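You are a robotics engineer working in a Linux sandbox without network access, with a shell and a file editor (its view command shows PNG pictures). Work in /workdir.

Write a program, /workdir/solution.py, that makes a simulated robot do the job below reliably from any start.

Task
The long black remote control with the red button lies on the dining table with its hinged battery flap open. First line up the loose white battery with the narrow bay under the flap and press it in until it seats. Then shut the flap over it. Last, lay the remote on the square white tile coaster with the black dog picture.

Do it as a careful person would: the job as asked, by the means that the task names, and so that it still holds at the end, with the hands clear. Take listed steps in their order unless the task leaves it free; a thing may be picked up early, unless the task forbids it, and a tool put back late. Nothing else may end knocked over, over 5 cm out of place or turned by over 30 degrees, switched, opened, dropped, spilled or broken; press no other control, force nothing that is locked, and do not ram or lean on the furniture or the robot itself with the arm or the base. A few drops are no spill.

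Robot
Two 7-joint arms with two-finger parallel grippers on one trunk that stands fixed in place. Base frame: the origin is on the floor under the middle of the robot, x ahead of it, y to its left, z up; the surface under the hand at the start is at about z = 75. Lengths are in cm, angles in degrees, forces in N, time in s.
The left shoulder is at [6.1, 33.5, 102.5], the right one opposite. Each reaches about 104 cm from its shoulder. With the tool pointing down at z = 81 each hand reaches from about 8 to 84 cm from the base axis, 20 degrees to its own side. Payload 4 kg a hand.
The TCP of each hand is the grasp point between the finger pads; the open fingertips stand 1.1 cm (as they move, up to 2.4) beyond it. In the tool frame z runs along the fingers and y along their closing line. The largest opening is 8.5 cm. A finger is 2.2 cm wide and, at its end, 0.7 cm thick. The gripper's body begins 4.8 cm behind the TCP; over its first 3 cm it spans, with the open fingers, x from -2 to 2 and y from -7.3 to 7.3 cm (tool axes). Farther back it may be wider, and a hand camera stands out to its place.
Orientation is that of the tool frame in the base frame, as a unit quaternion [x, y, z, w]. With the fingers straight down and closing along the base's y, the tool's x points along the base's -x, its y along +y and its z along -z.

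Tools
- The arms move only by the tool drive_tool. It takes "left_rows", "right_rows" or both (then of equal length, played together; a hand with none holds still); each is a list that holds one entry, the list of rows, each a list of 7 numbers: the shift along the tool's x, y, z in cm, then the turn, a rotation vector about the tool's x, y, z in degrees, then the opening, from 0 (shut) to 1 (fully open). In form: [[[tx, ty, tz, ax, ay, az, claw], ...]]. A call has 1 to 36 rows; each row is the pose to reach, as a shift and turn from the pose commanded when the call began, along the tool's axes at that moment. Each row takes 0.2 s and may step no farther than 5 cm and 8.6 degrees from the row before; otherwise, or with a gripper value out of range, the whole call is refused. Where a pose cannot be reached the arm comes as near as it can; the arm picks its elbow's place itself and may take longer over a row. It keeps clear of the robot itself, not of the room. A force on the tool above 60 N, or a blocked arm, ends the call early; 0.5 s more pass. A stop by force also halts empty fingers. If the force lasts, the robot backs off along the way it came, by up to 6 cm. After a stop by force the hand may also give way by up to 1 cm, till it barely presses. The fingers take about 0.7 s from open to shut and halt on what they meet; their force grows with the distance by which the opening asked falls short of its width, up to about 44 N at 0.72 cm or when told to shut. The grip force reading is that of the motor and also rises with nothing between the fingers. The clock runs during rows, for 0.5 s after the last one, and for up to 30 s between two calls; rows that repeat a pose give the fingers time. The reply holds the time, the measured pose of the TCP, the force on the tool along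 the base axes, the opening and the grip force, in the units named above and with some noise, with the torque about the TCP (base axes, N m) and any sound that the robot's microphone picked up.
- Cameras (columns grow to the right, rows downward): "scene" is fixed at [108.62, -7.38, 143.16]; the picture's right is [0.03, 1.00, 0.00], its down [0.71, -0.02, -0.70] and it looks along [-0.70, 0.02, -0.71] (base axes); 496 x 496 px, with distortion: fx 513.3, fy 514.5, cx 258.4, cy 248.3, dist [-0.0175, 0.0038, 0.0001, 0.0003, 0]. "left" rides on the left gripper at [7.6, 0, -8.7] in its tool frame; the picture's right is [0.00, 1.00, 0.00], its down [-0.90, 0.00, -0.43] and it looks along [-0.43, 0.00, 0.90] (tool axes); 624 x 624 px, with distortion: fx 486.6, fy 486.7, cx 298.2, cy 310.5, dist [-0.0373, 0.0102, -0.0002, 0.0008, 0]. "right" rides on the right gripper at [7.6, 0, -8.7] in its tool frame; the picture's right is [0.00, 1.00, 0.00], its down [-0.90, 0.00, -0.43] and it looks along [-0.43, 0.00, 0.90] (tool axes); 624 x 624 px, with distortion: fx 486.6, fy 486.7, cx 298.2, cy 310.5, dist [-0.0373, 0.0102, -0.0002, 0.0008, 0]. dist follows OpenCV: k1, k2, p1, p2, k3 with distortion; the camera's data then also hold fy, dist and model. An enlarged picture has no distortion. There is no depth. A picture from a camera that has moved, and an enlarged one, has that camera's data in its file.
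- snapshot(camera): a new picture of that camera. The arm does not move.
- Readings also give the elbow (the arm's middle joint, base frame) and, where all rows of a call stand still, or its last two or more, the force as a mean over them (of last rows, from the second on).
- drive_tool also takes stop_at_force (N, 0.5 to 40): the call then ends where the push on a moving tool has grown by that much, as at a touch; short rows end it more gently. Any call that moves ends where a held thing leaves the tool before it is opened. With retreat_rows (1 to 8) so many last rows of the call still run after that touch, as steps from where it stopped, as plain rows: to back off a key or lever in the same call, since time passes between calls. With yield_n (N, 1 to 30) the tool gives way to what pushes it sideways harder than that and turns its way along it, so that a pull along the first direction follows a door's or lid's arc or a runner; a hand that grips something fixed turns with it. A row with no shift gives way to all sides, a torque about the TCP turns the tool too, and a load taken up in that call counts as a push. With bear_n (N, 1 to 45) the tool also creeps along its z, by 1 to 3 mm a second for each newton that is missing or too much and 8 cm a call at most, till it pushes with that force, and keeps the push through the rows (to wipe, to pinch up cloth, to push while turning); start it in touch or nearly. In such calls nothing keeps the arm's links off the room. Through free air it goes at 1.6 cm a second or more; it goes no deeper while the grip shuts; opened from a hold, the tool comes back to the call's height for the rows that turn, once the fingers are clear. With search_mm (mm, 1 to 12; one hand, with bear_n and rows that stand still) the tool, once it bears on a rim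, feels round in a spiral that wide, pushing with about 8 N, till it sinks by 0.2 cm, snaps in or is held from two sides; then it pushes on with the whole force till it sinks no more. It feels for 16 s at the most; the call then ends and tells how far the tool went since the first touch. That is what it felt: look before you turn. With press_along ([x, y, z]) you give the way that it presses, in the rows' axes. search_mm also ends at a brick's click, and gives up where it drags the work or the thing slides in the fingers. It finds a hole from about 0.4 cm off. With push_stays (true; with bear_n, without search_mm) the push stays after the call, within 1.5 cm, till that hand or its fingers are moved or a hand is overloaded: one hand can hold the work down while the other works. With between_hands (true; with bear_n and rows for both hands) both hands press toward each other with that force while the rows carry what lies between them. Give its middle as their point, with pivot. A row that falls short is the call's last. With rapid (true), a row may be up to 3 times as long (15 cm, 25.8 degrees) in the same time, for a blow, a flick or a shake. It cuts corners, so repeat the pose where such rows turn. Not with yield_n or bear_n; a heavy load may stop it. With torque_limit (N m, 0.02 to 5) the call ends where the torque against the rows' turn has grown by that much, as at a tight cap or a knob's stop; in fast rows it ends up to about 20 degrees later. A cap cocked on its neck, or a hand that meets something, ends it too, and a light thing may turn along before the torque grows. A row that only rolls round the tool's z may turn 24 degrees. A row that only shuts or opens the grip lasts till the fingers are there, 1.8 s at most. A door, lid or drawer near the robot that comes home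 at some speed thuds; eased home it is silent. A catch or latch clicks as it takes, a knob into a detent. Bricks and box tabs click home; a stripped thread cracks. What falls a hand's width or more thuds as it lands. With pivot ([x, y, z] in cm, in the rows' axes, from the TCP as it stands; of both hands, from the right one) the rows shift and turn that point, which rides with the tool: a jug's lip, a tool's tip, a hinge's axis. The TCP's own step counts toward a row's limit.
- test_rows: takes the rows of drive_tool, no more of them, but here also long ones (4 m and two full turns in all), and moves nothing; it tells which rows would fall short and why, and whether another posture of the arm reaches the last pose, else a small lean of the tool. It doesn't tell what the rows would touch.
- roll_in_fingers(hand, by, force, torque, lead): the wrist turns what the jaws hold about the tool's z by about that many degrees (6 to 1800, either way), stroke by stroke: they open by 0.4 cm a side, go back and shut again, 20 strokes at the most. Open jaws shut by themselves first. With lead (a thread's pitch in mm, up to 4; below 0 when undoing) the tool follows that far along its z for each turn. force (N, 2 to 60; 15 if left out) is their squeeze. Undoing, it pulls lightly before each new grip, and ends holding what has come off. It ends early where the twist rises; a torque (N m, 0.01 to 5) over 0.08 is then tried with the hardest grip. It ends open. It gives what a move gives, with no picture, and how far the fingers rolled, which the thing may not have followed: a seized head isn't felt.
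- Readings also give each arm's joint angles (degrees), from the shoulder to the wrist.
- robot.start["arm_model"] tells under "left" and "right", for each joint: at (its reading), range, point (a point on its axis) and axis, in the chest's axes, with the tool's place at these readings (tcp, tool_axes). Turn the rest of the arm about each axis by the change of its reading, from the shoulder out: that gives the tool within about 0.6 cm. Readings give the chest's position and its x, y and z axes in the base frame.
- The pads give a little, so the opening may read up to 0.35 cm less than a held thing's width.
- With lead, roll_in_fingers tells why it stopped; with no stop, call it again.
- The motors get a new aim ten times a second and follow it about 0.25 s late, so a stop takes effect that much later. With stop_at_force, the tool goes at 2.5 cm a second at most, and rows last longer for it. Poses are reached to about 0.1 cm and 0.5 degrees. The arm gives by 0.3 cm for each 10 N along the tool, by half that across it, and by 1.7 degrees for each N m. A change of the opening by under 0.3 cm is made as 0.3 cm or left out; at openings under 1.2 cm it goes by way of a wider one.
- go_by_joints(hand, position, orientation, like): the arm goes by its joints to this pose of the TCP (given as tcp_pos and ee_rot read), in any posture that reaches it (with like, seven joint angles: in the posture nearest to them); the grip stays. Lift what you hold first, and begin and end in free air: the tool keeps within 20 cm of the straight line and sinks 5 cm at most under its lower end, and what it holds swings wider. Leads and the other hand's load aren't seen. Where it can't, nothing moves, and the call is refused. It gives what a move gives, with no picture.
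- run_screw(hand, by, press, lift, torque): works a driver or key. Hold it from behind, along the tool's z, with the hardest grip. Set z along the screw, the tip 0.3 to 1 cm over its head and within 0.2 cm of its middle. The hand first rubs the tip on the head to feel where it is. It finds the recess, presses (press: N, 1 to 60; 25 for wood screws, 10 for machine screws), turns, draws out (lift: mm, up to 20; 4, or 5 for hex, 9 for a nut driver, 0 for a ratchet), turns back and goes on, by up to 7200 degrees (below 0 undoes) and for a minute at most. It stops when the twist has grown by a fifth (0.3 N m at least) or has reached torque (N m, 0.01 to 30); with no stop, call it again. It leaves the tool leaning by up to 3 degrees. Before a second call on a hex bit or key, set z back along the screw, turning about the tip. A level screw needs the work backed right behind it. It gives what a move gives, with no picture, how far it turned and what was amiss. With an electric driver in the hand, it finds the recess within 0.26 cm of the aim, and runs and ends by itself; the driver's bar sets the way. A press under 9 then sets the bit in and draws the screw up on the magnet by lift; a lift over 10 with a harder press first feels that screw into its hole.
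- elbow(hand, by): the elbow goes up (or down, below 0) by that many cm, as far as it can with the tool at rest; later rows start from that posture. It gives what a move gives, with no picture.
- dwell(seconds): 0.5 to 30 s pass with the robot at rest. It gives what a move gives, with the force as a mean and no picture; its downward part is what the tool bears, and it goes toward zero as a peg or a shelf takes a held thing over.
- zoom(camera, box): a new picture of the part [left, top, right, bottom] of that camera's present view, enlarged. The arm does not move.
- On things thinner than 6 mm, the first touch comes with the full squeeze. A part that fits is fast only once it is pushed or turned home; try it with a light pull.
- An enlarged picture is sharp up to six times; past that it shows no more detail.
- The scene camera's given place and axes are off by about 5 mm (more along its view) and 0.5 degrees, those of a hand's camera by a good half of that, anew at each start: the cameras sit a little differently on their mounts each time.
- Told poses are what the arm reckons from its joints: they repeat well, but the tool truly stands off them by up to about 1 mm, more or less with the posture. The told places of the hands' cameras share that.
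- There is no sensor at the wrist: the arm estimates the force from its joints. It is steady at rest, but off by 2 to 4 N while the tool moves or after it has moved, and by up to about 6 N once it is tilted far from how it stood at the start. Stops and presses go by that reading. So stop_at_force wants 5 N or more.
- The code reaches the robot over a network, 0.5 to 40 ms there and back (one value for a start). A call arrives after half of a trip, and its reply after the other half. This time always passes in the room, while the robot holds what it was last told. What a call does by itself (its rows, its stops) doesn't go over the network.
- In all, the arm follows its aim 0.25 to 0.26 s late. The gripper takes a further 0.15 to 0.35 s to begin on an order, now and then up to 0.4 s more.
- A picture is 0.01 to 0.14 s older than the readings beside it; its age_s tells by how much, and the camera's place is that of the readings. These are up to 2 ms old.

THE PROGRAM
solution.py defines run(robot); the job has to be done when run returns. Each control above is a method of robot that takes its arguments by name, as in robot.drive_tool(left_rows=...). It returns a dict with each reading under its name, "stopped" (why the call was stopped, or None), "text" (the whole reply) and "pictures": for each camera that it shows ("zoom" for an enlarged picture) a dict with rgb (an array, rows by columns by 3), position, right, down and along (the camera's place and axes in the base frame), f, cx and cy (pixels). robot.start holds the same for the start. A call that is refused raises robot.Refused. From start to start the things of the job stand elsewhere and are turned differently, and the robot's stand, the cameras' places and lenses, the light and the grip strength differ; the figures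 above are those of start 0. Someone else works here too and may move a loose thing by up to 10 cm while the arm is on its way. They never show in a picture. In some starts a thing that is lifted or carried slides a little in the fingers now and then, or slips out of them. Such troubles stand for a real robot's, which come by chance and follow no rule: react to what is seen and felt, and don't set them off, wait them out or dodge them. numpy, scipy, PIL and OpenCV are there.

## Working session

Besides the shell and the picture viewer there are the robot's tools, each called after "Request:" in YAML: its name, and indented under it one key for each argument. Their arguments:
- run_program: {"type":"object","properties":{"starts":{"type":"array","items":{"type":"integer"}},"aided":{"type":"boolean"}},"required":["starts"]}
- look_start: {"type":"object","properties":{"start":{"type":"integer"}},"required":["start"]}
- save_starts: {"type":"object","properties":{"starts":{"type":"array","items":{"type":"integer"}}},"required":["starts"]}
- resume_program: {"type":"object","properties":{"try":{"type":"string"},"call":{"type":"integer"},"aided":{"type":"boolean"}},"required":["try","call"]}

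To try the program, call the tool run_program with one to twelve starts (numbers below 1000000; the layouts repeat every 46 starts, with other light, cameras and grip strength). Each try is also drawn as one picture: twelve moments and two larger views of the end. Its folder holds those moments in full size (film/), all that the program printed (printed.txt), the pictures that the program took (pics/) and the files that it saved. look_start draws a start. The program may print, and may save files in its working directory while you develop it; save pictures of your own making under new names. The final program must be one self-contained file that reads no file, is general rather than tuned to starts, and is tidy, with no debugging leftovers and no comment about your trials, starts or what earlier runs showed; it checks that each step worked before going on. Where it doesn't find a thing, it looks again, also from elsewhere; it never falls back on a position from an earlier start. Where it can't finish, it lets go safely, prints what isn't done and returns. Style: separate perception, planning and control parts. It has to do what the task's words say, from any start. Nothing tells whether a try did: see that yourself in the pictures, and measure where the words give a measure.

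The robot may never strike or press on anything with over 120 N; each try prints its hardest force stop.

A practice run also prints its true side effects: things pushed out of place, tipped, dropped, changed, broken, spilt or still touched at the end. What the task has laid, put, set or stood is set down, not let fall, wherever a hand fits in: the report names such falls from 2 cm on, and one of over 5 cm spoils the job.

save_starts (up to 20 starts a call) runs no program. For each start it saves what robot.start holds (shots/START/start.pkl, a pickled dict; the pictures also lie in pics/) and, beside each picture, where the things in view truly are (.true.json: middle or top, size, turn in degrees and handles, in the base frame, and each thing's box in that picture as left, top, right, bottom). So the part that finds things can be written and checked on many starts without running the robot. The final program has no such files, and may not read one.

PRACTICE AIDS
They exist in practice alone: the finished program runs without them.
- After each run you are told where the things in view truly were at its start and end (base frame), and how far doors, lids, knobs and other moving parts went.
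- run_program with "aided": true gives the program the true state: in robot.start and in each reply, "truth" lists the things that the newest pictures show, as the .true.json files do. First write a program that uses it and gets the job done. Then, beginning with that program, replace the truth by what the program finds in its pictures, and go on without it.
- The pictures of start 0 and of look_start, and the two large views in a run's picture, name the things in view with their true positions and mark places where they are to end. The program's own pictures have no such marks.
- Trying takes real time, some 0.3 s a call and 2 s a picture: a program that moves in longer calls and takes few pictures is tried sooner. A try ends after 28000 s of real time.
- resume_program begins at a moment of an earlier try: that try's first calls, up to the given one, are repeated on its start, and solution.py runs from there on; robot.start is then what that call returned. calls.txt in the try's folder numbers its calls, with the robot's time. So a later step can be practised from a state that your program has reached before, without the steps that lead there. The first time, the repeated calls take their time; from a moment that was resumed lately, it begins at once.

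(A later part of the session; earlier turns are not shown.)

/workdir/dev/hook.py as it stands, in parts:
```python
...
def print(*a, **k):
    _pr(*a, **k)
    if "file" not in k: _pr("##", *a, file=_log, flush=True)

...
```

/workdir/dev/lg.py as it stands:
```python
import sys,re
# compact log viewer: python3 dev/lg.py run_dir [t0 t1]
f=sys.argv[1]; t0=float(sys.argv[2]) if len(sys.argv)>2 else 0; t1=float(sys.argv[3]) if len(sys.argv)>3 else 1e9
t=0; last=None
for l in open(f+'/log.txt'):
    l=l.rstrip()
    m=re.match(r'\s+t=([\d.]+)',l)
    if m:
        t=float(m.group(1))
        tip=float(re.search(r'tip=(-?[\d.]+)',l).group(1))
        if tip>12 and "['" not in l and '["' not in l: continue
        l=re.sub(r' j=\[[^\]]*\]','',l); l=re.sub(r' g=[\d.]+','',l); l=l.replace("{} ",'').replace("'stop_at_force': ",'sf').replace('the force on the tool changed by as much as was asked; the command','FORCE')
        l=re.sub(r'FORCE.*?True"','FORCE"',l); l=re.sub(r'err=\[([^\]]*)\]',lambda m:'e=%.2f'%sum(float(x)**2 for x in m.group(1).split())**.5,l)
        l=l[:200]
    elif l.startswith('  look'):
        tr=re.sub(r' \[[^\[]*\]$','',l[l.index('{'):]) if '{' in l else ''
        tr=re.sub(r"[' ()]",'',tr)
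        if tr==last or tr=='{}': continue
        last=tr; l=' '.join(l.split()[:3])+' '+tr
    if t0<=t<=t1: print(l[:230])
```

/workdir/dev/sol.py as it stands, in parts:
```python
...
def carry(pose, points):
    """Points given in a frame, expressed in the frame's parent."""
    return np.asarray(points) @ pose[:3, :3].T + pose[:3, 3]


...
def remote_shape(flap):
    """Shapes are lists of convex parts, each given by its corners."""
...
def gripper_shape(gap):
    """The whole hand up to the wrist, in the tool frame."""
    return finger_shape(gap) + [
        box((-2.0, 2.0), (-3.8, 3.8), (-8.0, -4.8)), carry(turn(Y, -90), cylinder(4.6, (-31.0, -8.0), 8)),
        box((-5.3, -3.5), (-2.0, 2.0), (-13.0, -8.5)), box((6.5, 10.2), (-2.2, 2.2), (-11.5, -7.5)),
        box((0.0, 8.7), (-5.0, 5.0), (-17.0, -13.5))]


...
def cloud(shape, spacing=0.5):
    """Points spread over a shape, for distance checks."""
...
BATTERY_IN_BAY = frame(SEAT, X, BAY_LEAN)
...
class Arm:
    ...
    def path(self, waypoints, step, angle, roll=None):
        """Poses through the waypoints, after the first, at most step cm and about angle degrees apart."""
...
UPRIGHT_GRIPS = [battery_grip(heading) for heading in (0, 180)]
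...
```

Request:
run_program:
  starts: [8,12,41,4,6,7,10,15,16,18,19,20]
  aided: true

```text
start 8: the program ran to its end; ended at 300 s after 132 calls; force stops 0; side effects: none; picture: runs/017_start8/film.png
truly, at the start (base frame, cm): remote control middle [93.8, -7.9, 76.0], turned -103.0 degrees; remote control battery flap middle [91.0, -7.3, 80.2], turned to 118.0 degrees (shut 0.0, open 125.0); tile coaster middle [64.4, -18.2, 75.4], turned 54.0 degrees; battery middle [68.1, 15.0, 75.7], turned 180.0 degrees; candle lid middle [90.0, -25.0, 85.2], turned 180.0 degrees
truly, at the end (base frame, cm): remote control middle [64.6, -18.4, 76.8], turned -180.0 degrees; remote control battery flap middle [64.5, -11.3, 77.6], turned to -0.0 degrees (shut 0.0, open 125.0); tile coaster middle [64.4, -18.2, 75.4], turned 54.0 degrees; remote control power button middle [64.6, -24.6, 78.0], slid to -0.0 (shut 0.0, open 0.2); remote control channel up button middle [62.8, -19.3, 78.0], slid to -0.0 (shut 0.0, open 0.2); remote control channel down button middle [66.4, -19.2, 78.0], slid to -0.0 (shut 0.0, open 0.2); battery middle [64.6, -12.1, 76.9], turned 180.0 degrees; candle lid middle [90.0, -25.0, 85.2], turned 180.0 degrees; battery tester middle [83.0, 53.0, 76.6], turned -90.0 degrees
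truly, parts that move: remote control battery flap turns from 0 (shut) to 125 (open) degrees: 118 at the start, -0 to 125 on the way, -0 at the end; battery tester test button slides from 0 (shut) to 2 (open) mm: -0 at the start, -0 to -0 on the way, -0 at the end; front charger bay slides from 0 (shut) to 0 (open) mm: -0 at the start, -0 to -0 on the way, -0 at the end; back charger bay slides from 0 (shut) to 0 (open) mm: -0 at the start, -0 to -0 on the way, -0 at the end; lighter switch slides from 0 (shut) to 10 (open) mm: 0 at the start, 0 to 0 on the way, 0 at the end; remote control channel down button slides from 0 (shut) to 2 (open) mm: -0 at the start, -0 to -0 on the way, -0 at the end; remote control channel up button slides from 0 (shut) to 2 (open) mm: -0 at the start, -0 to -0 on the way, -0 at the end; remote control power button slides from 0 (shut) to 2 (open) mm: -0 at the start, -0 to -0 on the way, -0 at the end
Moving the remote control with the left hand.
Putting the battery into the bay with the left hand.
Shutting the flap with the left hand.
Laying the remote control on the coaster with the right hand.
Done: the battery is seated, the flap is shut and the remote control lies on the coaster.

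start 12: the program ran to its end; ended at 308 s after 141 calls; force stops 0; side effects: none; picture: runs/017_start12/film.png
truly, at the start (base frame, cm): remote control middle [57.0, 14.0, 76.0], turned 40.0 degrees; remote control battery flap middle [58.8, 11.8, 80.2], turned to 118.0 degrees (shut 0.0, open 125.0); tile coaster middle [56.6, -5.3, 75.4], turned -151.0 degrees; remote control power button middle [52.9, 18.8, 77.2], slid to -0.0 (shut 0.0, open 0.2); battery middle [68.1, 25.0, 75.7], turned 180.0 degrees; remote control channel up button middle [57.8, 15.8, 77.2], slid to -0.0 (shut 0.0, open 0.2); remote control channel down button middle [55.0, 13.5, 77.2], slid to -0.0 (shut 0.0, open 0.2); candle lid middle [90.0, -15.0, 85.2], turned 180.0 degrees; jar candle middle [90.0, -15.0, 80.0], turned 180.0 degrees; candle snuffer middle [90.8, 41.0, 76.6], turned -90.0 degrees
truly, at the end (base frame, cm): remote control middle [56.6, -5.3, 76.8], turned 40.0 degrees; remote control battery flap middle [61.2, -10.7, 77.6], turned to -0.0 degrees (shut 0.0, open 125.0); tile coaster middle [56.6, -5.3, 75.4], turned -151.0 degrees; battery middle [60.7, -10.2, 76.9], turned 40.0 degrees; remote control channel down button middle [54.7, -5.8, 78.0], slid to -0.0 (shut 0.0, open 0.2); remote control channel up button middle [57.4, -3.5, 78.0], slid to -0.0 (shut 0.0, open 0.2); front charger bay middle [88.8, 26.7, 78.6], slid to -0.0 (shut 0.0, open 0.0)
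truly, parts that move: remote control battery flap turns from 0 (shut) to 125 (open) degrees: 118 at the start, -0 to 125 on the way, -0 at the end; remote control power button slides from 0 (shut) to 2 (open) mm: -0 at the start, -0 to -0 on the way, -0 at the end; remote control channel up button slides from 0 (shut) to 2 (open) mm: -0 at the start, -0 to -0 on the way, -0 at the end; remote control channel down button slides from 0 (shut) to 2 (open) mm: -0 at the start, -0 to -0 on the way, -0 at the end; front charger bay slides from 0 (shut) to 0 (open) mm: -0 at the start, -0 to -0 on the way, -0 at the end; battery tester test button slides from 0 (shut) to 2 (open) mm: -0 at the start, -0 to -0 on the way, -0 at the end; back charger bay slides from 0 (shut) to 0 (open) mm: -0 at the start, -0 to -0 on the way, -0 at the end; lighter switch slides from 0 (shut) to 10 (open) mm: 0 at the start, 0 to 0 on the way, 0 at the end
Putting the battery into the bay with the left hand.
Trouble: the thing slipped out of the fingers.
Putting the battery into the bay with the left hand.
Shutting the flap with the left hand.
Laying the remote control on the coaster with the left hand.
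Done: the battery is seated, the flap is shut and the remote control lies on the coaster.

start 41: the program ran to its end; ended at 425 s after 192 calls; force stops 0; side effects: none; picture: runs/017_start41/film.png
truly, at the start (base frame, cm): remote control middle [86.6, -0.5, 76.0], turned 0.0 degrees; remote control battery flap middle [86.6, -3.4, 80.2], turned to 118.0 degrees (shut 0.0, open 125.0); tile coaster middle [57.1, -3.0, 75.4], turned -20.0 degrees; battery middle [68.1, 15.0, 75.7], turned -180.0 degrees; candle lid middle [90.0, -25.0, 85.2], turned -180.0 degrees; jar candle middle [90.0, -25.0, 80.0], turned -180.0 degrees; front charger bay middle [88.8, 16.7, 78.6], slid to -0.0 (shut 0.0, open 0.0)
truly, at the end (base frame, cm): remote control middle [57.5, -3.0, 76.8], turned -130.0 degrees; remote control battery flap middle [52.0, 1.6, 77.6], turned to -0.0 degrees (shut 0.0, open 125.0); tile coaster middle [57.1, -3.0, 75.4], turned -20.0 degrees; remote control power button middle [62.3, -7.0, 78.0], slid to -0.0 (shut 0.0, open 0.2); remote control channel up button middle [57.0, -4.9, 78.0], slid to -0.0 (shut 0.0, open 0.2); candle lid middle [90.0, -25.0, 85.2], turned -180.0 degrees; battery tester middle [83.0, 53.0, 76.6], turned -90.0 degrees; remote control channel down button middle [59.3, -2.1, 78.0], slid to -0.0 (shut 0.0, open 0.2)
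truly, parts that move: remote control battery flap turns from 0 (shut) to 125 (open) degrees: 118 at the start, -0 to 118.1 on the way, -0 at the end; front charger bay slides from 0 (shut) to 0 (open) mm: -0 at the start, -0 to -0 on the way, -0 at the end; battery tester test button slides from 0 (shut) to 2 (open) mm: -0 at the start, -0 to -0 on the way, -0 at the end; back charger bay slides from 0 (shut) to 0 (open) mm: -0 at the start, -0 to -0 on the way, -0 at the end; remote control power button slides from 0 (shut) to 2 (open) mm: -0 at the start, -0 to -0 on the way, -0 at the end; remote control channel down button slides from 0 (shut) to 2 (open) mm: -0 at the start, -0 to -0 on the way, -0 at the end; remote control channel up button slides from 0 (shut) to 2 (open) mm: -0 at the start, -0 to -0 on the way, -0 at the end; lighter switch slides from 0 (shut) to 10 (open) mm: 0 at the start, 0 to 0 on the way, 0 at the end
Moving the remote control with the left hand.
Moving the remote control with the right hand.
Putting the battery into the bay with the left hand.
Trouble: the thing slipped out of the fingers.
Putting the battery into the bay with the left hand.
Shutting the flap with the right hand.
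Laying the remote control on the coaster with the right hand.
Done: the battery is seated, the flap is shut and the remote control lies on the coaster.

start 4: the program ran to its end; ended at 281 s after 129 calls; force stops 0; side effects: none; picture: runs/017_start4/film.png
truly, at the start (base frame, cm): remote control middle [76.7, -9.3, 76.0], turned -35.0 degrees; remote control battery flap middle [75.0, -11.6, 80.2], turned to 118.0 degrees (shut 0.0, open 125.0); tile coaster middle [59.7, -18.3, 75.4], turned 110.0 degrees; battery middle [68.1, 15.0, 75.7], turned -180.0 degrees; remote control channel down button middle [75.7, -7.6, 77.2], slid to -0.0 (shut 0.0, open 0.2); remote control channel up button middle [78.6, -9.6, 77.2], slid to -0.0 (shut 0.0, open 0.2); front charger bay middle [88.8, 16.7, 78.6], slid to -0.0 (shut 0.0, open 0.0); back charger bay middle [88.8, 12.5, 78.6], slid to -0.0 (shut 0.0, open 0.0); remote control power button middle [80.3, -4.2, 77.2], slid to -0.0 (shut 0.0, open 0.2); battery charger middle [88.0, 14.2, 76.5], turned -180.0 degrees
truly, at the end (base frame, cm): remote control middle [59.6, -18.3, 76.8], turned -140.0 degrees; remote control battery flap middle [55.0, -12.9, 77.6], turned to -0.0 degrees (shut 0.0, open 125.0); tile coaster middle [59.7, -18.3, 75.4], turned 110.0 degrees; remote control power button middle [63.6, -23.1, 78.0], slid to -0.0 (shut 0.0, open 0.2); remote control channel up button middle [58.7, -20.1, 78.0], slid to -0.0 (shut 0.0, open 0.2); remote control channel down button middle [61.5, -17.8, 78.0], slid to -0.0 (shut 0.0, open 0.2); battery middle [55.5, -13.4, 76.9], turned -141.0 degrees; battery tester test button middle [79.6, 53.0, 77.2], slid to -0.0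 (shut 0.0, open 0.2); candle lid middle [90.0, -25.0, 85.2], turned -180.0 degrees; battery tester middle [83.0, 53.0, 76.6], turned -90.0 degrees
truly, parts that move: remote control battery flap turns from 0 (shut) to 125 (open) degrees: 118 at the start, -0 to 119.3 on the way, -0 at the end; remote control channel down button slides from 0 (shut) to 2 (open) mm: -0 at the start, -0 to -0 on the way, -0 at the end; remote control channel up button slides from 0 (shut) to 2 (open) mm: -0 at the start, -0 to -0 on the way, -0 at the end; front charger bay slides from 0 (shut) to 0 (open) mm: -0 at the start, -0 to -0 on the way, -0 at the end; back charger bay slides from 0 (shut) to 0 (open) mm: -0 at the start, -0 to -0 on the way, -0 at the end; remote control power button slides from 0 (shut) to 2 (open) mm: -0 at the start, -0 to -0 on the way, -0 at the end; battery tester test button slides from 0 (shut) to 2 (open) mm: -0 at the start, -0 to -0 on the way, -0 at the end; lighter switch slides from 0 (shut) to 10 (open) mm: 0 at the start, 0 to 0 on the way, 0 at the end
Moving the remote control with the right hand.
Putting the battery into the bay with the left hand.
Shutting the flap with the right hand.
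Laying the remote control on the coaster with the right hand.
Done: the battery is seated, the flap is shut and the remote control lies on the coaster.

start 6: the program ran to its end; ended at 227 s after 105 calls; force stops 0; side effects: none; picture: runs/017_start6/film.png
truly, at the start (base frame, cm): remote control middle [66.2, 7.9, 76.0], turned -91.0 degrees; remote control battery flap middle [63.3, 7.9, 80.2], turned to 118.0 degrees (shut 0.0, open 125.0); tile coaster middle [66.8, -8.6, 75.4], turned 133.0 degrees; remote control channel up button middle [67.0, 6.1, 77.2], slid to -0.0 (shut 0.0, open 0.2); battery middle [68.1, 20.0, 75.7], turned 180.0 degrees; remote control channel down button middle [67.0, 9.7, 77.2], slid to -0.0 (shut 0.0, open 0.2); remote control power button middle [72.4, 7.8, 77.2], slid to -0.0 (shut 0.0, open 0.2); candle lid middle [90.0, -20.0, 85.2], turned 180.0 degrees; jar candle middle [90.0, -20.0, 80.0], turned 180.0 degrees
truly, at the end (base frame, cm): remote control middle [66.8, -8.4, 76.8], turned -90.0 degrees; remote control battery flap middle [59.7, -8.4, 77.6], turned to -0.0 degrees (shut 0.0, open 125.0); tile coaster middle [66.8, -8.6, 75.4], turned 133.0 degrees; remote control channel up button middle [67.7, -10.2, 78.0], slid to -0.0 (shut 0.0, open 0.2); battery middle [60.5, -8.3, 76.9], turned -91.0 degrees; remote control channel down button middle [67.7, -6.6, 78.0], slid to -0.0 (shut 0.0, open 0.2); remote control power button middle [73.1, -8.5, 78.0], slid to -0.0 (shut 0.0, open 0.2); candle lid middle [90.0, -20.0, 85.2], turned 180.0 degrees
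truly, parts that move: remote control battery flap turns from 0 (shut) to 125 (open) degrees: 118 at the start, -0 to 123 on the way, -0 at the end; remote control channel up button slides from 0 (shut) to 2 (open) mm: -0 at the start, -0 to -0 on the way, -0 at the end; remote control channel down button slides from 0 (shut) to 2 (open) mm: -0 at the start, -0 to -0 on the way, -0 at the end; remote control power button slides from 0 (shut) to 2 (open) mm: -0 at the start, -0 to -0 on the way, -0 at the end; front charger bay slides from 0 (shut) to 0 (open) mm: -0 at the start, -0 to -0 on the way, -0 at the end; back charger bay slides from 0 (shut) to 0 (open) mm: -0 at the start, -0 to -0 on the way, -0 at the end; lighter switch slides from 0 (shut) to 10 (open) mm: 0 at the start, 0 to 0 on the way, 0 at the end
Putting the battery into the bay with the left hand.
Shutting the flap with the left hand.
Laying the remote control on the coaster with the right hand.
Done: the battery is seated, the flap is shut and the remote control lies on the coaster.

start 7: the program ran to its end; ended at 293 s after 131 calls; force stops 0; side effects: none; picture: runs/017_start7/film.png
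truly, at the start (base frame, cm): remote control middle [71.9, -0.8, 76.0], turned 27.0 degrees; remote control battery flap middle [73.2, -3.3, 80.2], turned to 118.0 degrees (shut 0.0, open 125.0); tile coaster middle [56.8, -28.9, 75.4], turned 18.0 degrees; battery middle [68.1, 15.0, 75.7], turned 180.0 degrees; remote control power button middle [69.1, 4.8, 77.2], slid to -0.0 (shut 0.0, open 0.2); remote control channel down button middle [69.9, -0.8, 77.2], slid to -0.0 (shut 0.0, open 0.2); remote control channel up button middle [73.1, 0.8, 77.2], slid to -0.0 (shut 0.0, open 0.2); candle lid middle [90.0, -25.0, 85.2], turned 180.0 degrees; back charger bay middle [88.8, 12.5, 78.6], slid to -0.0 (shut 0.0, open 0.0); front charger bay middle [88.8, 16.7, 78.6], slid to -0.0 (shut 0.0, open 0.0); battery charger middle [88.0, 14.2, 76.5], turned -180.0 degrees; jar candle middle [90.0, -25.0, 80.0], turned 180.0 degrees
truly, at the end (base frame, cm): remote control middle [56.6, -29.2, 76.8], turned 150.0 degrees; remote control battery flap middle [60.2, -23.0, 77.6], turned to -0.0 degrees (shut 0.0, open 125.0); tile coaster middle [56.8, -28.9, 75.4], turned 18.0 degrees; remote control power button middle [53.5, -34.6, 78.0], slid to -0.0 (shut 0.0, open 0.2); remote control channel down button middle [57.8, -30.8, 78.0], slid to -0.0 (shut 0.0, open 0.2); remote control channel up button middle [54.6, -29.0, 78.0], slid to -0.0 (shut 0.0, open 0.2); battery middle [59.9, -23.7, 76.9], turned 150.0 degrees; battery tester test button middle [79.6, 53.0, 77.2], slid to -0.0 (shut 0.0, open 0.2); candle lid middle [90.0, -25.0, 85.2], turned 180.0 degrees; battery tester middle [83.0, 53.0, 76.6], turned -90.0 degrees
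truly, parts that move: remote control battery flap turns from 0 (shut) to 125 (open) degrees: 118 at the start, -0 to 120.4 on the way, -0 at the end; remote control power button slides from 0 (shut) to 2 (open) mm: -0 at the start, -0 to -0 on the way, -0 at the end; remote control channel down button slides from 0 (shut) to 2 (open) mm: -0 at the start, -0 to -0 on the way, -0 at the end; remote control channel up button slides from 0 (shut) to 2 (open) mm: -0 at the start, -0 to -0 on the way, -0 at the end; back charger bay slides from 0 (shut) to 0 (open) mm: -0 at the start, -0 to -0 on the way, -0 at the end; front charger bay slides from 0 (shut) to 0 (open) mm: -0 at the start, -0 to -0 on the way, -0 at the end; battery tester test button slides from 0 (shut) to 2 (open) mm: -0 at the start, -0 to -0 on the way, -0 at the end; lighter switch slides from 0 (shut) to 10 (open) mm: 0 at the start, 0 to 0 on the way, 0 at the end
Moving the remote control with the left hand.
Putting the battery into the bay with the left hand.
Shutting the flap with the left hand.
Laying the remote control on the coaster with the right hand.
Done: the battery is seated, the flap is shut and the remote control lies on the coaster.

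start 10: the program ran to its end; ended at 300 s after 133 calls; force stops 0; side effects: none; picture: runs/017_start10/film.png
truly, at the start (base frame, cm): remote control middle [83.0, 5.3, 76.0], turned -92.0 degrees; remote control battery flap middle [80.1, 5.4, 80.2], turned to 118.0 degrees (shut 0.0, open 125.0); tile coaster middle [56.3, -39.0, 75.4], turned -89.0 degrees; battery middle [68.1, 20.0, 75.7], turned -180.0 degrees; remote control channel down button middle [83.9, 7.1, 77.2], slid to -0.0 (shut 0.0, open 0.2); remote control channel up button middle [83.7, 3.5, 77.2], slid to -0.0 (shut 0.0, open 0.2); back charger bay middle [88.8, 17.5, 78.6], slid to -0.0 (shut 0.0, open 0.0); front charger bay middle [88.8, 21.7, 78.6], slid to -0.0 (shut 0.0, open 0.0)
truly, at the end (base frame, cm): remote control middle [56.3, -39.1, 76.8], turned 160.0 degrees; remote control battery flap middle [58.7, -32.4, 77.6], turned to -0.0 degrees (shut 0.0, open 125.0); tile coaster middle [56.3, -39.0, 75.4], turned -89.0 degrees; remote control channel up button middle [54.3, -39.3, 78.0], slid to -0.0 (shut 0.0, open 0.2); remote control channel down button middle [57.7, -40.5, 78.0], slid to -0.0 (shut 0.0, open 0.2); remote control power button middle [54.1, -45.0, 78.0], slid to -0.0 (shut 0.0, open 0.2); battery middle [58.5, -33.2, 76.9], turned 160.0 degrees; candle lid middle [90.0, -20.0, 85.2], turned -180.0 degrees
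truly, parts that move: remote control battery flap turns from 0 (shut) to 125 (open) degrees: 118 at the start, -0 to 120.8 on the way, -0 at the end; remote control channel down button slides from 0 (shut) to 2 (open) mm: -0 at the start, -0 to -0 on the way, -0 at the end; remote control channel up button slides from 0 (shut) to 2 (open) mm: -0 at the start, -0 to -0 on the way, -0 at the end; back charger bay slides from 0 (shut) to 0 (open) mm: -0 at the start, -0 to -0 on the way, -0 at the end; front charger bay slides from 0 (shut) to 0 (open) mm: -0 at the start, -0 to -0 on the way, -0 at the end; lighter switch slides from 0 (shut) to 10 (open) mm: 0 at the start, 0 to 0 on the way, 0 at the end; remote control power button slides from 0 (shut) to 2 (open) mm: -0 at the start, -0 to -0 on the way, -0 at the end
Moving the remote control with the left hand.
Putting the battery into the bay with the left hand.
Shutting the flap with the left hand.
Laying the remote control on the coaster with the right hand.
Done: the battery is seated, the flap is shut and the remote control lies on the coaster.

start 15: the program ran to its end; ended at 219 s after 102 calls; force stops 0; side effects: none; picture: runs/017_start15/film.png
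truly, at the start (base frame, cm): remote control middle [63.1, -2.7, 76.0], turned -128.0 degrees; remote control battery flap middle [60.8, -1.0, 80.2], turned to 118.0 degrees (shut 0.0, open 125.0); tile coaster middle [59.6, -23.2, 75.4], turned 123.0 degrees; battery middle [68.1, 15.0, 75.7], turned -180.0 degrees; remote control channel up button middle [62.7, -4.7, 77.2], slid to -0.0 (shut 0.0, open 0.2); remote control power button middle [68.0, -6.6, 77.2], slid to -0.0 (shut 0.0, open 0.2); remote control channel down button middle [64.9, -1.9, 77.2], slid to -0.0 (shut 0.0, open 0.2)
truly, at the end (base frame, cm): remote control middle [59.8, -23.0, 76.8], turned -131.0 degrees; remote control battery flap middle [54.4, -18.3, 77.6], turned to -0.0 degrees (shut 0.0, open 125.0); tile coaster middle [59.6, -23.2, 75.4], turned 123.0 degrees; remote control channel up button middle [59.3, -24.9, 78.0], slid to -0.0 (shut 0.0, open 0.2); remote control power button middle [64.5, -27.0, 78.0], slid to -0.0 (shut 0.0, open 0.2); remote control channel down button middle [61.6, -22.1, 78.0], slid to -0.0 (shut 0.0, open 0.2); battery middle [55.0, -18.8, 76.9], turned -131.0 degrees; candle lid middle [90.0, -25.0, 85.2], turned -180.0 degrees; battery tester middle [83.0, 53.0, 76.6], turned -90.0 degrees
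truly, parts that move: remote control battery flap turns from 0 (shut) to 125 (open) degrees: 118 at the start, -0 to 118 on the way, -0 at the end; remote control channel up button slides from 0 (shut) to 2 (open) mm: -0 at the start, -0 to -0 on the way, -0 at the end; remote control power button slides from 0 (shut) to 2 (open) mm: -0 at the start, -0 to -0 on the way, -0 at the end; remote control channel down button slides from 0 (shut) to 2 (open) mm: -0 at the start, -0 to -0 on the way, -0 at the end; battery tester test button slides from 0 (shut) to 2 (open) mm: -0 at the start, -0 to -0 on the way, -0 at the end; front charger bay slides from 0 (shut) to 0 (open) mm: -0 at the start, -0 to -0 on the way, -0 at the end; back charger bay slides from 0 (shut) to 0 (open) mm: -0 at the start, -0 to -0 on the way, -0 at the end; lighter switch slides from 0 (shut) to 10 (open) mm: 0 at the start, 0 to 0 on the way, 0 at the end
Putting the battery into the bay with the left hand.
Shutting the flap with the right hand.
Laying the remote control on the coaster with the right hand.
Done: the battery is seated, the flap is shut and the remote control lies on the coaster.

start 16: the program ran to its end; ended at 290 s after 130 calls; force stops 0; side effects: none; picture: runs/017_start16/film.png
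truly, at the start (base frame, cm): remote control middle [70.6, -2.4, 76.0], turned 167.0 degrees; remote control battery flap middle [71.2, 0.4, 80.2], turned to 118.0 degrees (shut 0.0, open 125.0); tile coaster middle [56.9, -34.8, 75.4], turned 25.0 degrees; remote control power button middle [69.2, -8.5, 77.2], slid to -0.0 (shut 0.0, open 0.2); remote control channel up button middle [68.6, -2.8, 77.2], slid to -0.0 (shut 0.0, open 0.2); remote control channel down button middle [72.1, -3.6, 77.2], slid to -0.0 (shut 0.0, open 0.2); candle lid middle [90.0, -20.0, 85.2], turned 180.0 degrees; battery middle [68.1, 20.0, 75.7], turned 180.0 degrees; jar candle middle [90.0, -20.0, 80.0], turned 180.0 degrees
truly, at the end (base frame, cm): remote control middle [56.9, -35.1, 76.8], turned 160.0 degrees; remote control battery flap middle [59.3, -28.4, 77.6], turned to -0.0 degrees (shut 0.0, open 125.0); tile coaster middle [56.9, -34.8, 75.4], turned 25.0 degrees; remote control channel up button middle [54.9, -35.3, 78.0], slid to -0.0 (shut 0.0, open 0.2); remote control power button middle [54.7, -40.9, 78.0], slid to -0.0 (shut 0.0, open 0.2); remote control channel down button middle [58.3, -36.5, 78.0], slid to -0.0 (shut 0.0, open 0.2); battery middle [59.1, -29.1, 76.9], turned 160.0 degrees; candle lid middle [90.0, -20.0, 85.2], turned 180.0 degrees; battery tester middle [83.0, 58.0, 76.6], turned -90.0 degrees
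truly, parts that move: remote control battery flap turns from 0 (shut) to 125 (open) degrees: 118 at the start, -0 to 123.7 on the way, -0 at the end; remote control power button slides from 0 (shut) to 2 (open) mm: -0 at the start, -0 to -0 on the way, -0 at the end; remote control channel up button slides from 0 (shut) to 2 (open) mm: -0 at the start, -0 to -0 on the way, -0 at the end; remote control channel down button slides from 0 (shut) to 2 (open) mm: -0 at the start, -0 to -0 on the way, -0 at the end; front charger bay slides from 0 (shut) to 0 (open) mm: -0 at the start, -0 to -0 on the way, -0 at the end; back charger bay slides from 0 (shut) to 0 (open) mm: -0 at the start, -0 to -0 on the way, -0 at the end; lighter switch slides from 0 (shut) to 10 (open) mm: 0 at the start, 0 to 0 on the way, 0 at the end; battery tester test button slides from 0 (shut) to 2 (open) mm: -0 at the start, -0 to -0 on the way, -0 at the end
Moving the remote control with the right hand.
Putting the battery into the bay with the left hand.
Shutting the flap with the left hand.
Laying the remote control on the coaster with the right hand.
Done: the battery is seated, the flap is shut and the remote control lies on the coaster.

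start 18: the program ran to its end; ended at 277 s after 128 calls; force stops 0; side effects: none; picture: runs/017_start18/film.png
truly, at the start (base frame, cm): remote control middle [79.2, 0.9, 76.0], turned 100.0 degrees; remote control battery flap middle [82.1, 1.4, 80.2], turned to 118.0 degrees (shut 0.0, open 125.0); tile coaster middle [59.1, -11.3, 75.4], turned 4.0 degrees; battery middle [68.1, 20.0, 75.7], turned 180.0 degrees; remote control power button middle [73.1, -0.1, 77.2], slid to -0.0 (shut 0.0, open 0.2); remote control channel down button middle [78.7, -1.0, 77.2], slid to -0.0 (shut 0.0, open 0.2); remote control channel up button middle [78.1, 2.5, 77.2], slid to -0.0 (shut 0.0, open 0.2); candle lid middle [90.0, -20.0, 85.2], turned 180.0 degrees; back charger bay middle [88.8, 17.5, 78.6], slid to -0.0 (shut 0.0, open 0.0); front charger bay middle [88.8, 21.7, 78.6], slid to -0.0 (shut 0.0, open 0.0); jar candle middle [90.0, -20.0, 80.0], turned 180.0 degrees; battery charger middle [88.0, 19.2, 76.5], turned -180.0 degrees
truly, at the end (base frame, cm): remote control middle [59.0, -11.3, 76.8], turned 150.0 degrees; remote control battery flap middle [62.6, -5.1, 77.6], turned to -0.0 degrees (shut 0.0, open 125.0); tile coaster middle [59.1, -11.3, 75.4], turned 4.0 degrees; remote control power button middle [55.9, -16.7, 78.0], slid to -0.0 (shut 0.0, open 0.2); remote control channel down button middle [60.1, -12.9, 78.0], slid to -0.0 (shut 0.0, open 0.2); remote control channel up button middle [57.0, -11.1, 78.0], slid to -0.0 (shut 0.0, open 0.2); battery middle [62.2, -5.8, 76.9], turned 149.0 degrees; candle lid middle [90.0, -20.0, 85.2], turned 180.0 degrees
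truly, parts that move: remote control battery flap turns from 0 (shut) to 125 (open) degrees: 118 at the start, 0 to 118.1 on the way, -0 at the end; remote control power button slides from 0 (shut) to 2 (open) mm: -0 at the start, -0 to -0 on the way, -0 at the end; remote control channel down button slides from 0 (shut) to 2 (open) mm: -0 at the start, -0 to -0 on the way, -0 at the end; remote control channel up button slides from 0 (shut) to 2 (open) mm: -0 at the start, -0 to -0 on the way, -0 at the end; back charger bay slides from 0 (shut) to 0 (open) mm: -0 at the start, -0 to -0 on the way, -0 at the end; front charger bay slides from 0 (shut) to 0 (open) mm: -0 at the start, -0 to -0 on the way, -0 at the end; lighter switch slides from 0 (shut) to 10 (open) mm: 0 at the start, 0 to 0 on the way, 0 at the end
Moving the remote control with the right hand.
Putting the battery into the bay with the left hand.
Shutting the flap with the left hand.
Laying the remote control on the coaster with the right hand.
Done: the battery is seated, the flap is shut and the remote control lies on the coaster.

start 19: the program ran to its end; ended at 300 s after 132 calls; force stops 0; side effects: none; picture: runs/017_start19/film.png
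truly, at the start (base frame, cm): remote control middle [70.5, 5.5, 76.0], turned -77.0 degrees; remote control battery flap middle [67.7, 4.9, 80.2], turned to 118.0 degrees (shut 0.0, open 125.0); tile coaster middle [70.4, -11.9, 75.4], turned -162.0 degrees; battery middle [73.1, 15.0, 75.7], turned -180.0 degrees; remote control channel down button middle [70.9, 7.5, 77.2], slid to -0.0 (shut 0.0, open 0.2); remote control channel up button middle [71.7, 4.0, 77.2], slid to -0.0 (shut 0.0, open 0.2); remote control power button middle [76.6, 6.9, 77.2], slid to -0.0 (shut 0.0, open 0.2)
truly, at the end (base frame, cm): remote control middle [70.6, -12.2, 76.8], turned 171.0 degrees; remote control battery flap middle [71.8, -5.2, 77.6], turned to -0.0 degrees (shut 0.0, open 125.0); tile coaster middle [70.4, -11.9, 75.4], turned -162.0 degrees; remote control power button middle [69.6, -18.3, 78.0], slid to -0.0 (shut 0.0, open 0.2); remote control channel up button middle [68.7, -12.7, 78.0], slid to -0.0 (shut 0.0, open 0.2); remote control channel down button middle [72.3, -13.3, 78.0], slid to -0.0 (shut 0.0, open 0.2); battery tester test button middle [84.6, 53.0, 77.2], slid to -0.0 (shut 0.0, open 0.2)
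truly, parts that move: remote control battery flap turns from 0 (shut) to 125 (open) degrees: 118 at the start, -0 to 119.5 on the way, -0 at the end; remote control channel down button slides from 0 (shut) to 2 (open) mm: -0 at the start, -0 to -0 on the way, -0 at the end; remote control channel up button slides from 0 (shut) to 2 (open) mm: -0 at the start, -0 to -0 on the way, -0 at the end; remote control power button slides from 0 (shut) to 2 (open) mm: -0 at the start, -0 to -0 on the way, -0 at the end; battery tester test button slides from 0 (shut) to 2 (open) mm: -0 at the start, -0 to -0 on the way, -0 at the end; front charger bay slides from 0 (shut) to 0 (open) mm: -0 at the start, -0 to -0 on the way, -0 at the end; back charger bay slides from 0 (shut) to 0 (open) mm: -0 at the start, -0 to -0 on the way, -0 at the end; lighter switch slides from 0 (shut) to 10 (open) mm: 0 at the start, 0 to 0 on the way, 0 at the end
Moving the remote control with the left hand.
Putting the battery into the bay with the left hand.
Shutting the flap with the left hand.
Laying the remote control on the coaster with the right hand.
Done: the battery is seated, the flap is shut and the remote control lies on the coaster.

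start 20: the program ran to its end; ended at 498 s after 225 calls; force stops 0; side effects: none; picture: runs/017_start20/film.png
truly, at the start (base frame, cm): remote control middle [81.8, 5.9, 76.0], turned -108.0 degrees; remote control battery flap middle [79.0, 6.8, 80.2], turned to 118.0 degrees (shut 0.0, open 125.0); tile coaster middle [62.0, -23.3, 75.4], turned 149.0 degrees; battery middle [73.1, 20.0, 75.7], turned 180.0 degrees; remote control channel up button middle [82.0, 4.0, 77.2], slid to -0.0 (shut 0.0, open 0.2); remote control channel down button middle [83.1, 7.4, 77.2], slid to -0.0 (shut 0.0, open 0.2)
truly, at the end (base frame, cm): remote control middle [62.1, -23.7, 76.8], turned 169.0 degrees; remote control battery flap middle [63.4, -16.7, 77.6], turned to -0.0 degrees (shut 0.0, open 125.0); tile coaster middle [62.0, -23.3, 75.4], turned 149.0 degrees; remote control power button middle [60.9, -29.8, 78.0], slid to -0.0 (shut 0.0, open 0.2); remote control channel up button middle [60.1, -24.2, 78.0], slid to -0.0 (shut 0.0, open 0.2); remote control channel down button middle [63.7, -24.8, 78.0], slid to -0.0 (shut 0.0, open 0.2); battery middle [63.3, -17.4, 76.9], turned 170.0 degrees
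truly, parts that move: remote control battery flap turns from 0 (shut) to 125 (open) degrees: 118 at the start, -0 to 118.9 on the way, -0 at the end; remote control channel up button slides from 0 (shut) to 2 (open) mm: -0 at the start, -0 to -0 on the way, -0 at the end; remote control channel down button slides from 0 (shut) to 2 (open) mm: -0 at the start, -0 to -0 on the way, -0 at the end; front charger bay slides from 0 (shut) to 0 (open) mm: -0 at the start, -0 to -0 on the way, -0 at the end; back charger bay slides from 0 (shut) to 0 (open) mm: -0 at the start, -0 to -0 on the way, -0 at the end; remote control power button slides from 0 (shut) to 2 (open) mm: -0 at the start, -0 to -0 on the way, -0 at the end; lighter switch slides from 0 (shut) to 10 (open) mm: 0 at the start, 0 to 0 on the way, 0 at the end; battery tester test button slides from 0 (shut) to 2 (open) mm: -0 at the start, -0 to -0 on the way, -0 at the end
Moving the remote control with the left hand.
Putting the battery into the bay with the left hand.
Shutting the flap with the left hand.
Laying the remote control on the coaster with the right hand.
Trouble: the thing slipped out of the fingers.
Laying the remote control on the coaster with the right hand.
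Trouble: the thing slipped out of the fingers.
Laying the remote control on the coaster with the right hand.
Trouble: the thing slipped out of the fingers.
Laying the remote control on the coaster with the right hand.
Trouble: the thing slipped out of the fingers.
Laying the remote control on the coaster with the right hand.
Done: the battery is seated, the flap is shut and the remote control lies on the coaster.
```

View /workdir/runs/017_start20/film.png

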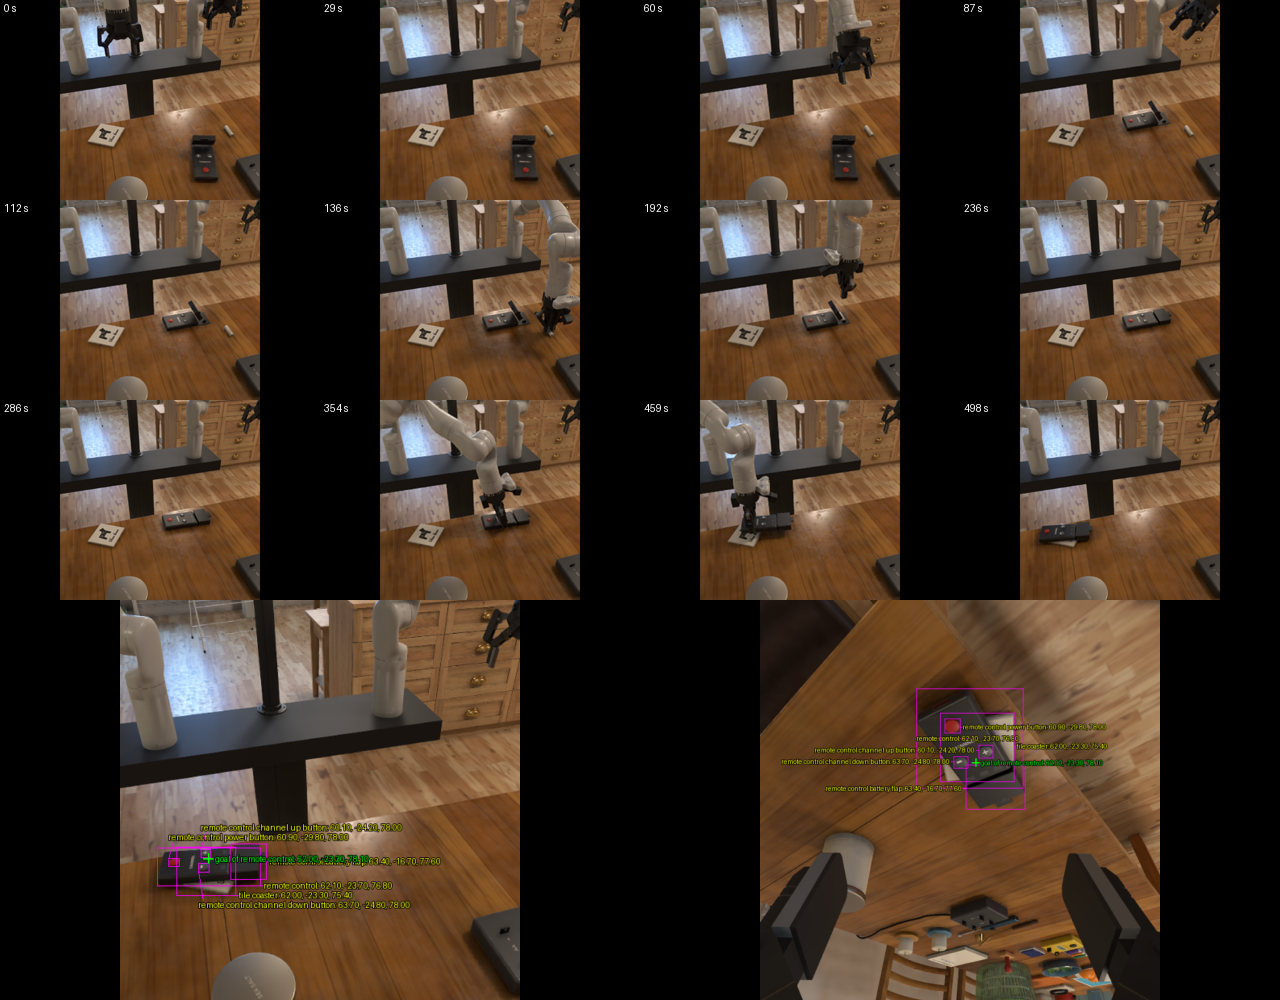

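```bash
cd /workdir && for r in runs/017*; do echo $r $(grep -E "'y flap'|^## " $r/log.txt | sed -E "s/.*look ([0-9]+).*'y flap': ([-0-9.]+).*/\2/; s/## (...).*/\1/" | uniq | tr '\n' ' '); done; python3 dev/lg.py runs/017_start12 | awk '/battery_in_hand/{f=1} f' | head -42 | cut -c1-170
```

```text
runs/017_start10 118.0 Mov 118.0 120.7 Put 120.7 120.8 Shu -0.0 Lay -0.0 Don
runs/017_start12 118.0 Put 118.0 Tro 118.0 Put 118.0 125.0 Shu -0.0 Lay -0.0 Don
runs/017_start15 118.0 Put 118.0 Shu -0.0 Lay -0.0 Don
runs/017_start16 118.0 Mov 118.0 Put 118.0 118.1 123.7 Shu -0.0 Lay -0.0 Don
runs/017_start18 118.0 Mov 118.0 Put 118.0 118.1 Shu 0.0 Lay 0.0 -0.0 Don
runs/017_start19 118.0 Mov 118.0 119.4 Put 119.4 119.5 Shu -0.0 Lay -0.0 Don
runs/017_start20 118.0 Mov 118.0 118.9 Put 118.9 Shu -0.0 Lay -0.0 Tro -0.0 Lay -0.0 Tro -0.0 Lay -0.0 Tro -0.0 Lay -0.0 Tro -0.0 Lay -0.0 Don
runs/017_start4 118.0 Mov 118.0 119.2 Put 119.2 119.3 Shu -0.0 Lay -0.0 Don
runs/017_start41 118.0 Mov 118.0 115.7 Mov 115.7 Put 115.7 Tro 115.7 Put 115.7 118.1 Shu -0.0 Lay -0.0 Don
runs/017_start6 118.0 Put 118.0 123.0 Shu -0.0 Lay -0.0 Don
runs/017_start7 118.0 Mov 118.0 118.1 Put 118.1 120.4 Shu -0.0 Lay -0.0 Don
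runs/017_start8 118.0 Mov 118.0 119.0 Put 119.0 119.1 125.0 Shu -0.0 Lay -0.0 Don
    battery_in_hand [-0.08  0.    2.12] pitch -0.0 m0.98 s0.45
    refind_remote 25 R[56.98, 14.05, 40.03, 117.48, 0.0] m0.71 s0.38
  t=150.6 l n=4 {sf8} p=[61.47, 8.56, 80.16] e=0.03 0.1 F=[-0.5, 0.8, -0.3] gap=1.4 tip=2.47
look 26 left {ontrol:[57.0,14.0,76.0],40.0,0,yflap:118.0,oaster:[56.6,-5.3,75.4],-151.0,0,attery:[61.1,8.9,78.2],40.0,158}
    battery_in_hand [-0.07  0.    2.12] pitch -0.0 m0.98 s0.46
    refind_remote 26 R[57.0, 14.02, 40.06, 117.2, 0.0] m0.73 s0.45
  t=151.8 l n=3 {sf8} p=[61.26, 8.81, 79.69] e=0.06 0.1 F=[0.0, 0.3, -1.1] gap=1.4 tip=2.00
  t=154.5 l n=13 {sf6} p=[61.36, 8.77, 78.62] e=0.54 0.0 F=[0.0, 0.2, 0.3] gap=1.4 tip=0.93 ["stopped in row 11 (left hand): FORCEed pose now lies on the row's line, as f
  t=158.3 l n=24 {sf16} p=[61.37, 8.78, 78.04] e=2.02 0.1 F=[-1.0, -0.1, 0.3] gap=1.4 tip=0.34 ['heard: snap', "stopped in row 17 (left hand): FORCEed pose now lies on th
  t=159.6 l n=2 p=[61.39, 8.77, 78.07] e=0.04 0.0 F=[0.2, 0.0, 0.2] gap=1.96 tip=0.32
  t=161.9 l n=9 p=[61.83, 8.08, 80.92] e=0.12 0.0 F=[-0.1, -0.1, -0.4] gap=1.96 tip=3.17
  t=164.1 l n=8 p=[62.87, 6.95, 86.68] e=0.08 0.0 F=[-1.0, 0.3, 0.8] gap=1.96 tip=8.93
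look 27 left {ontrol:[57.0,14.0,76.0],41.0,0,yflap:125.0,oaster:[56.6,-5.3,75.4],-151.0,0,attery:[61.1,9.1,76.1],40.0,158}
    read_scene R[57.13, 13.84, 40.57, 123.48, 0.0] None C[56.72, -5.46, 28.99] views [27, 28, 29, 30, 31]
PLAN left ('press', -90) -90 [[55.8, 15.4, 88.2], [55.8, 15.4, 83.2], [60.4, 10.1, 83.4], [61.7, 8.5, 79.7], [61.3, 9.0, 79.2], [61.3, 9.0, 87.4]]
  t=204.5 l n=12 p=[61.23, 8.95, 87.46] e=0.08 0.3 F=[-1.8, 0.5, 0.0] gap=0.0 tip=10.04
    refind_remote 32 R[56.97, 13.93, 40.55, 124.02, 0.0] m0.89 s0.61
    battery_in_bay 32 B[61.24, 8.93, 40.15, 0.94] m0.97 s1.00
## Shutting the flap with the left hand.
  t=207.0 l n=10 p=[55.76, 15.49, 87.45] e=0.10 0.2 F=[-1.2, -0.9, -0.2] gap=0.0 tip=10.03
  t=212.4 l n=24 {sf15} p=[58.68, 11.82, 83.87] e=0.08 0.3 F=[-0.2, -1.4, 0.0] gap=0.0 tip=6.45
  t=217.5 l n=23 {sf15} p=[61.54, 8.61, 80.42] e=0.12 0.3 F=[-0.9, -0.2, 0.8] gap=0.0 tip=3.00
  t=220.1 l n=11 {sf6} p=[61.63, 8.53, 79.64] e=0.44 0.2 F=[-0.8, 0.4, 0.7] gap=0.0 tip=2.21 ["stopped in row 11 (left hand): FORCEed pose now lies on the row's line, as 
  t=223.1 l n=24 {sf18} p=[61.72, 8.5, 79.63] e=2.79 0.3 F=[-1.6, -0.3, 2.7] gap=0.0 tip=2.20 ['heard: click', "stopped in row 12 (left hand): FORCEed pose now lies on th
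  t=225.0 l n=7 p=[61.68, 8.53, 85.58] e=0.07 0.0 F=[-0.9, -0.5, 0.0] gap=0.0 tip=8.15
look 33 left {ontrol:[57.2,13.9,76.0],41.0,0,yflap:-0.0,oaster:[56.6,-5.3,75.4],-151.0,0,attery:[61.3,9.0,76.1],40.0,157}
    read_scene R[57.32, 13.71, 40.57, 1.12, 0.0] None C[56.69, -5.45, 28.98] views [33, 34, 35, 36, 37]
## Laying the remote control on the coaster with the left hand.
PLAN left ('body', 1.0, -90, 0) R[56.69, -5.45, 40.0, 1.12, 0.8] [[56.7, 14.5, 76.9], [56.7, 14.5, 80.2], [56.4, 4.9, 80.2], [56.1, -4.7, 80.2], [56.1, -4.7, 77.7]]
  t=261.0 l n=12 p=[56.69, 14.44, 85.9] e=0.04 0.4 F=[-0.2, -1.5, 0.3] gap=8.48 tip=9.78
    refind_remote 38 R[57.15, 13.87, 40.46, 0.22, 0.0] m0.50 s0.93
  t=263.0 l n=7 p=[56.48, 14.65, 80.9] e=0.03 0.2 F=[-0.3, -0.8, 0.0] gap=8.48 tip=4.78
    refind_remote 39 R[57.35, 13.76, 40.32, -0.54, 0.0] m0.55 s0.78
  t=266.2 l n=13 {sf8} p=[56.71, 14.53, 76.87] e=0.05 0.5 F=[-0.4, 0.1, 1.2] gap=8.48 tip=0.74
  t=267.5 l n=2 p=[56.71, 14.53, 76.9] e=0.03 0.0 F=[-0.7, 0.4, 3.9] gap=7.2 tip=0.31
  t=272.2 l n=21 p=[56.0, -4.66, 80.2] e=0.06 0.2 F=[-1.0, 0.7, -1.0] gap=7.2 tip=3.61
  t=277.1 l n=24 {sf9} p=[56.08, -4.68, 77.71] e=0.81 0.5 F=[-0.2, -0.3, 0.4] gap=7.2 tip=1.12 ["stopped in row 22 (left hand): FORCEed pose now lies on the row's line, a
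  t=278.4 l n=2 p=[56.0, -4.72, 77.68] e=0.09 0.8 F=[-1.3, -0.3, -0.4] gap=8.51 tip=1.56
  t=280.6 l n=8 p=[56.05, -4.64, 80.72] e=0.10 0.0 F=[-1.3, -0.3, -0.4] gap=8.51 tip=4.60
  t=282.5 l n=7 p=[56.03, -4.68, 86.65] e=0.09 0.0 F=[-1.6, -0.2, -0.8] gap=8.51 tip=10.53
look 40 left {ontrol:[56.6,-5.3,76.8],40.0,0,yflap:-0.0,oaster:[56.6,-5.3,75.4],-151.0,0,attery:[60.7,-10.2,76.9],40.0,157}
    read_scene R[56.79, -5.47, 39.09, 0.0, 0.8] None C[56.64, -5.54, 28.69] views [40, 41, 42, 43, 44]
```

```bash
cd /workdir && for r in runs/017*; do echo $r $(grep -E "^PLAN .*'battery'" $r/log.txt | tail -1 | cut -c6-30) $(grep "snap" $r/log.txt | sed -E "s/.*err=(\[[^]]*\]).*(tip=[0-9.]+).*row ([0-9]+).*/\2 row \3/") $(grep -B1 "snap" $r/log.txt | head -1 | grep -o "tip=[0-9.]*") $(grep battery_in_hand $r/log.txt | tail -1 | cut -c20-50) $(grep -E "'y flap'|^## Shu" $r/log.txt | grep -B1 "## Shu" | sed -E "s/.*'y flap': ([-0-9.]+).*/\1/" | head -1); done; python3 - <<'E'
import sys; sys.path.insert(0,'dev')
from util import *
for flap in (118,125):
  t=cKDTree(cloud(remote_shape(flap)[-2:],0.1))
  for gap in (1.4,2.0):
    for g in UPRIGHT_GRIPS[:1]:
        T=BATTERY_IN_BAY@g.hold
        print(flap,gap,[round(t.query(carry(T,cloud([p],0.1)))[0].min(),2) for p in gripper_shape(gap)[:12]])
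E
```

```text
runs/017_start10 left ('battery', 180, 0) tip=0.49 row 17 tip=1.12 [0.02 0. 2.12] pitch 0.0 m0. 120.8
runs/017_start12 left ('battery', 180, 0) tip=0.34 row 17 tip=0.93 [-0.07 0. 2.12] pitch -0.0 125.0
runs/017_start15 left ('battery', 180, 0) tip=0.50 row 17 tip=1.10 [0.05 0. 2.12] pitch 0.0 m0. 118.0
runs/017_start16 left ('battery', 180, 0) tip=0.34 row 18 tip=1.02 [-0.09 0. 2.12] pitch -0.0 123.7
runs/017_start18 left ('battery', 180, 0) tip=0.43 row 16 tip=0.99 [0.02 0. 2.12] pitch 0.1 m0. 118.1
runs/017_start19 left ('battery', 180, 0) tip=0.48 row 15 tip=0.96 [0.06 0. 2.12] pitch 0.0 m0. 119.5
runs/017_start20 left ('battery', 180, 0) tip=0.44 row 16 tip=1.02 [0.04 0. 2.12] pitch 0.0 m0. 118.9
runs/017_start4 left ('battery', 180, 0) tip=0.47 row 15 tip=0.87 [-0. 0. 2.12] pitch 0.1 119.3
runs/017_start41 left ('battery', 180, 0) tip=0.39 row 19 tip=0.96 [0.02 0. 2.12] pitch 0.0 m0. 118.1
runs/017_start6 left ('battery', 180, 0) tip=0.36 row 16 tip=0.98 [-0.09 0. 2.12] pitch -0.0 123.0
runs/017_start7 left ('battery', 180, 0) tip=0.34 row 17 tip=0.98 [0.03 0. 2.12] pitch -0.0 m0 120.4
runs/017_start8 left ('battery', 180, 0) tip=0.43 row 17 tip=1.08 [0.03 0. 2.12] pitch -0.0 m0 125.0
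118 1.4 [np.float64(2.33), np.float64(0.25), np.float64(2.93), np.float64(0.04), np.float64(3.06), np.float64(0.08), np.float64(4.55), np.float64(0.03), np.float64(3.21), np.float64(1.0), np.float64(2.0), np.float64(5.04)]
118 2.0 [np.float64(2.62), np.float64(0.06), np.float64(3.23), np.float64(0.01), np.float64(3.34), np.float64(0.04), np.float64(4.84), np.float64(0.04), np.float64(3.46), np.float64(0.8), np.float64(2.0), np.float64(5.04)]
125 1.4 [np.float64(2.51), np.float64(0.43), np.float64(3.11), np.float64(0.1), np.float64(3.18), np.float64(0.05), np.float64(4.68), np.float64(0.07), np.float64(3.3), np.float64(1.26), np.float64(2.51), np.float64(5.36)]
125 2.0 [np.float64(2.81), np.float64(0.13), np.float64(3.41), np.float64(0.03), np.float64(3.46), np.float64(0.05), np.float64(4.98), np.float64(0.03), np.float64(3.56), np.float64(1.09), np.float64(2.51), np.float64(5.36)]
```

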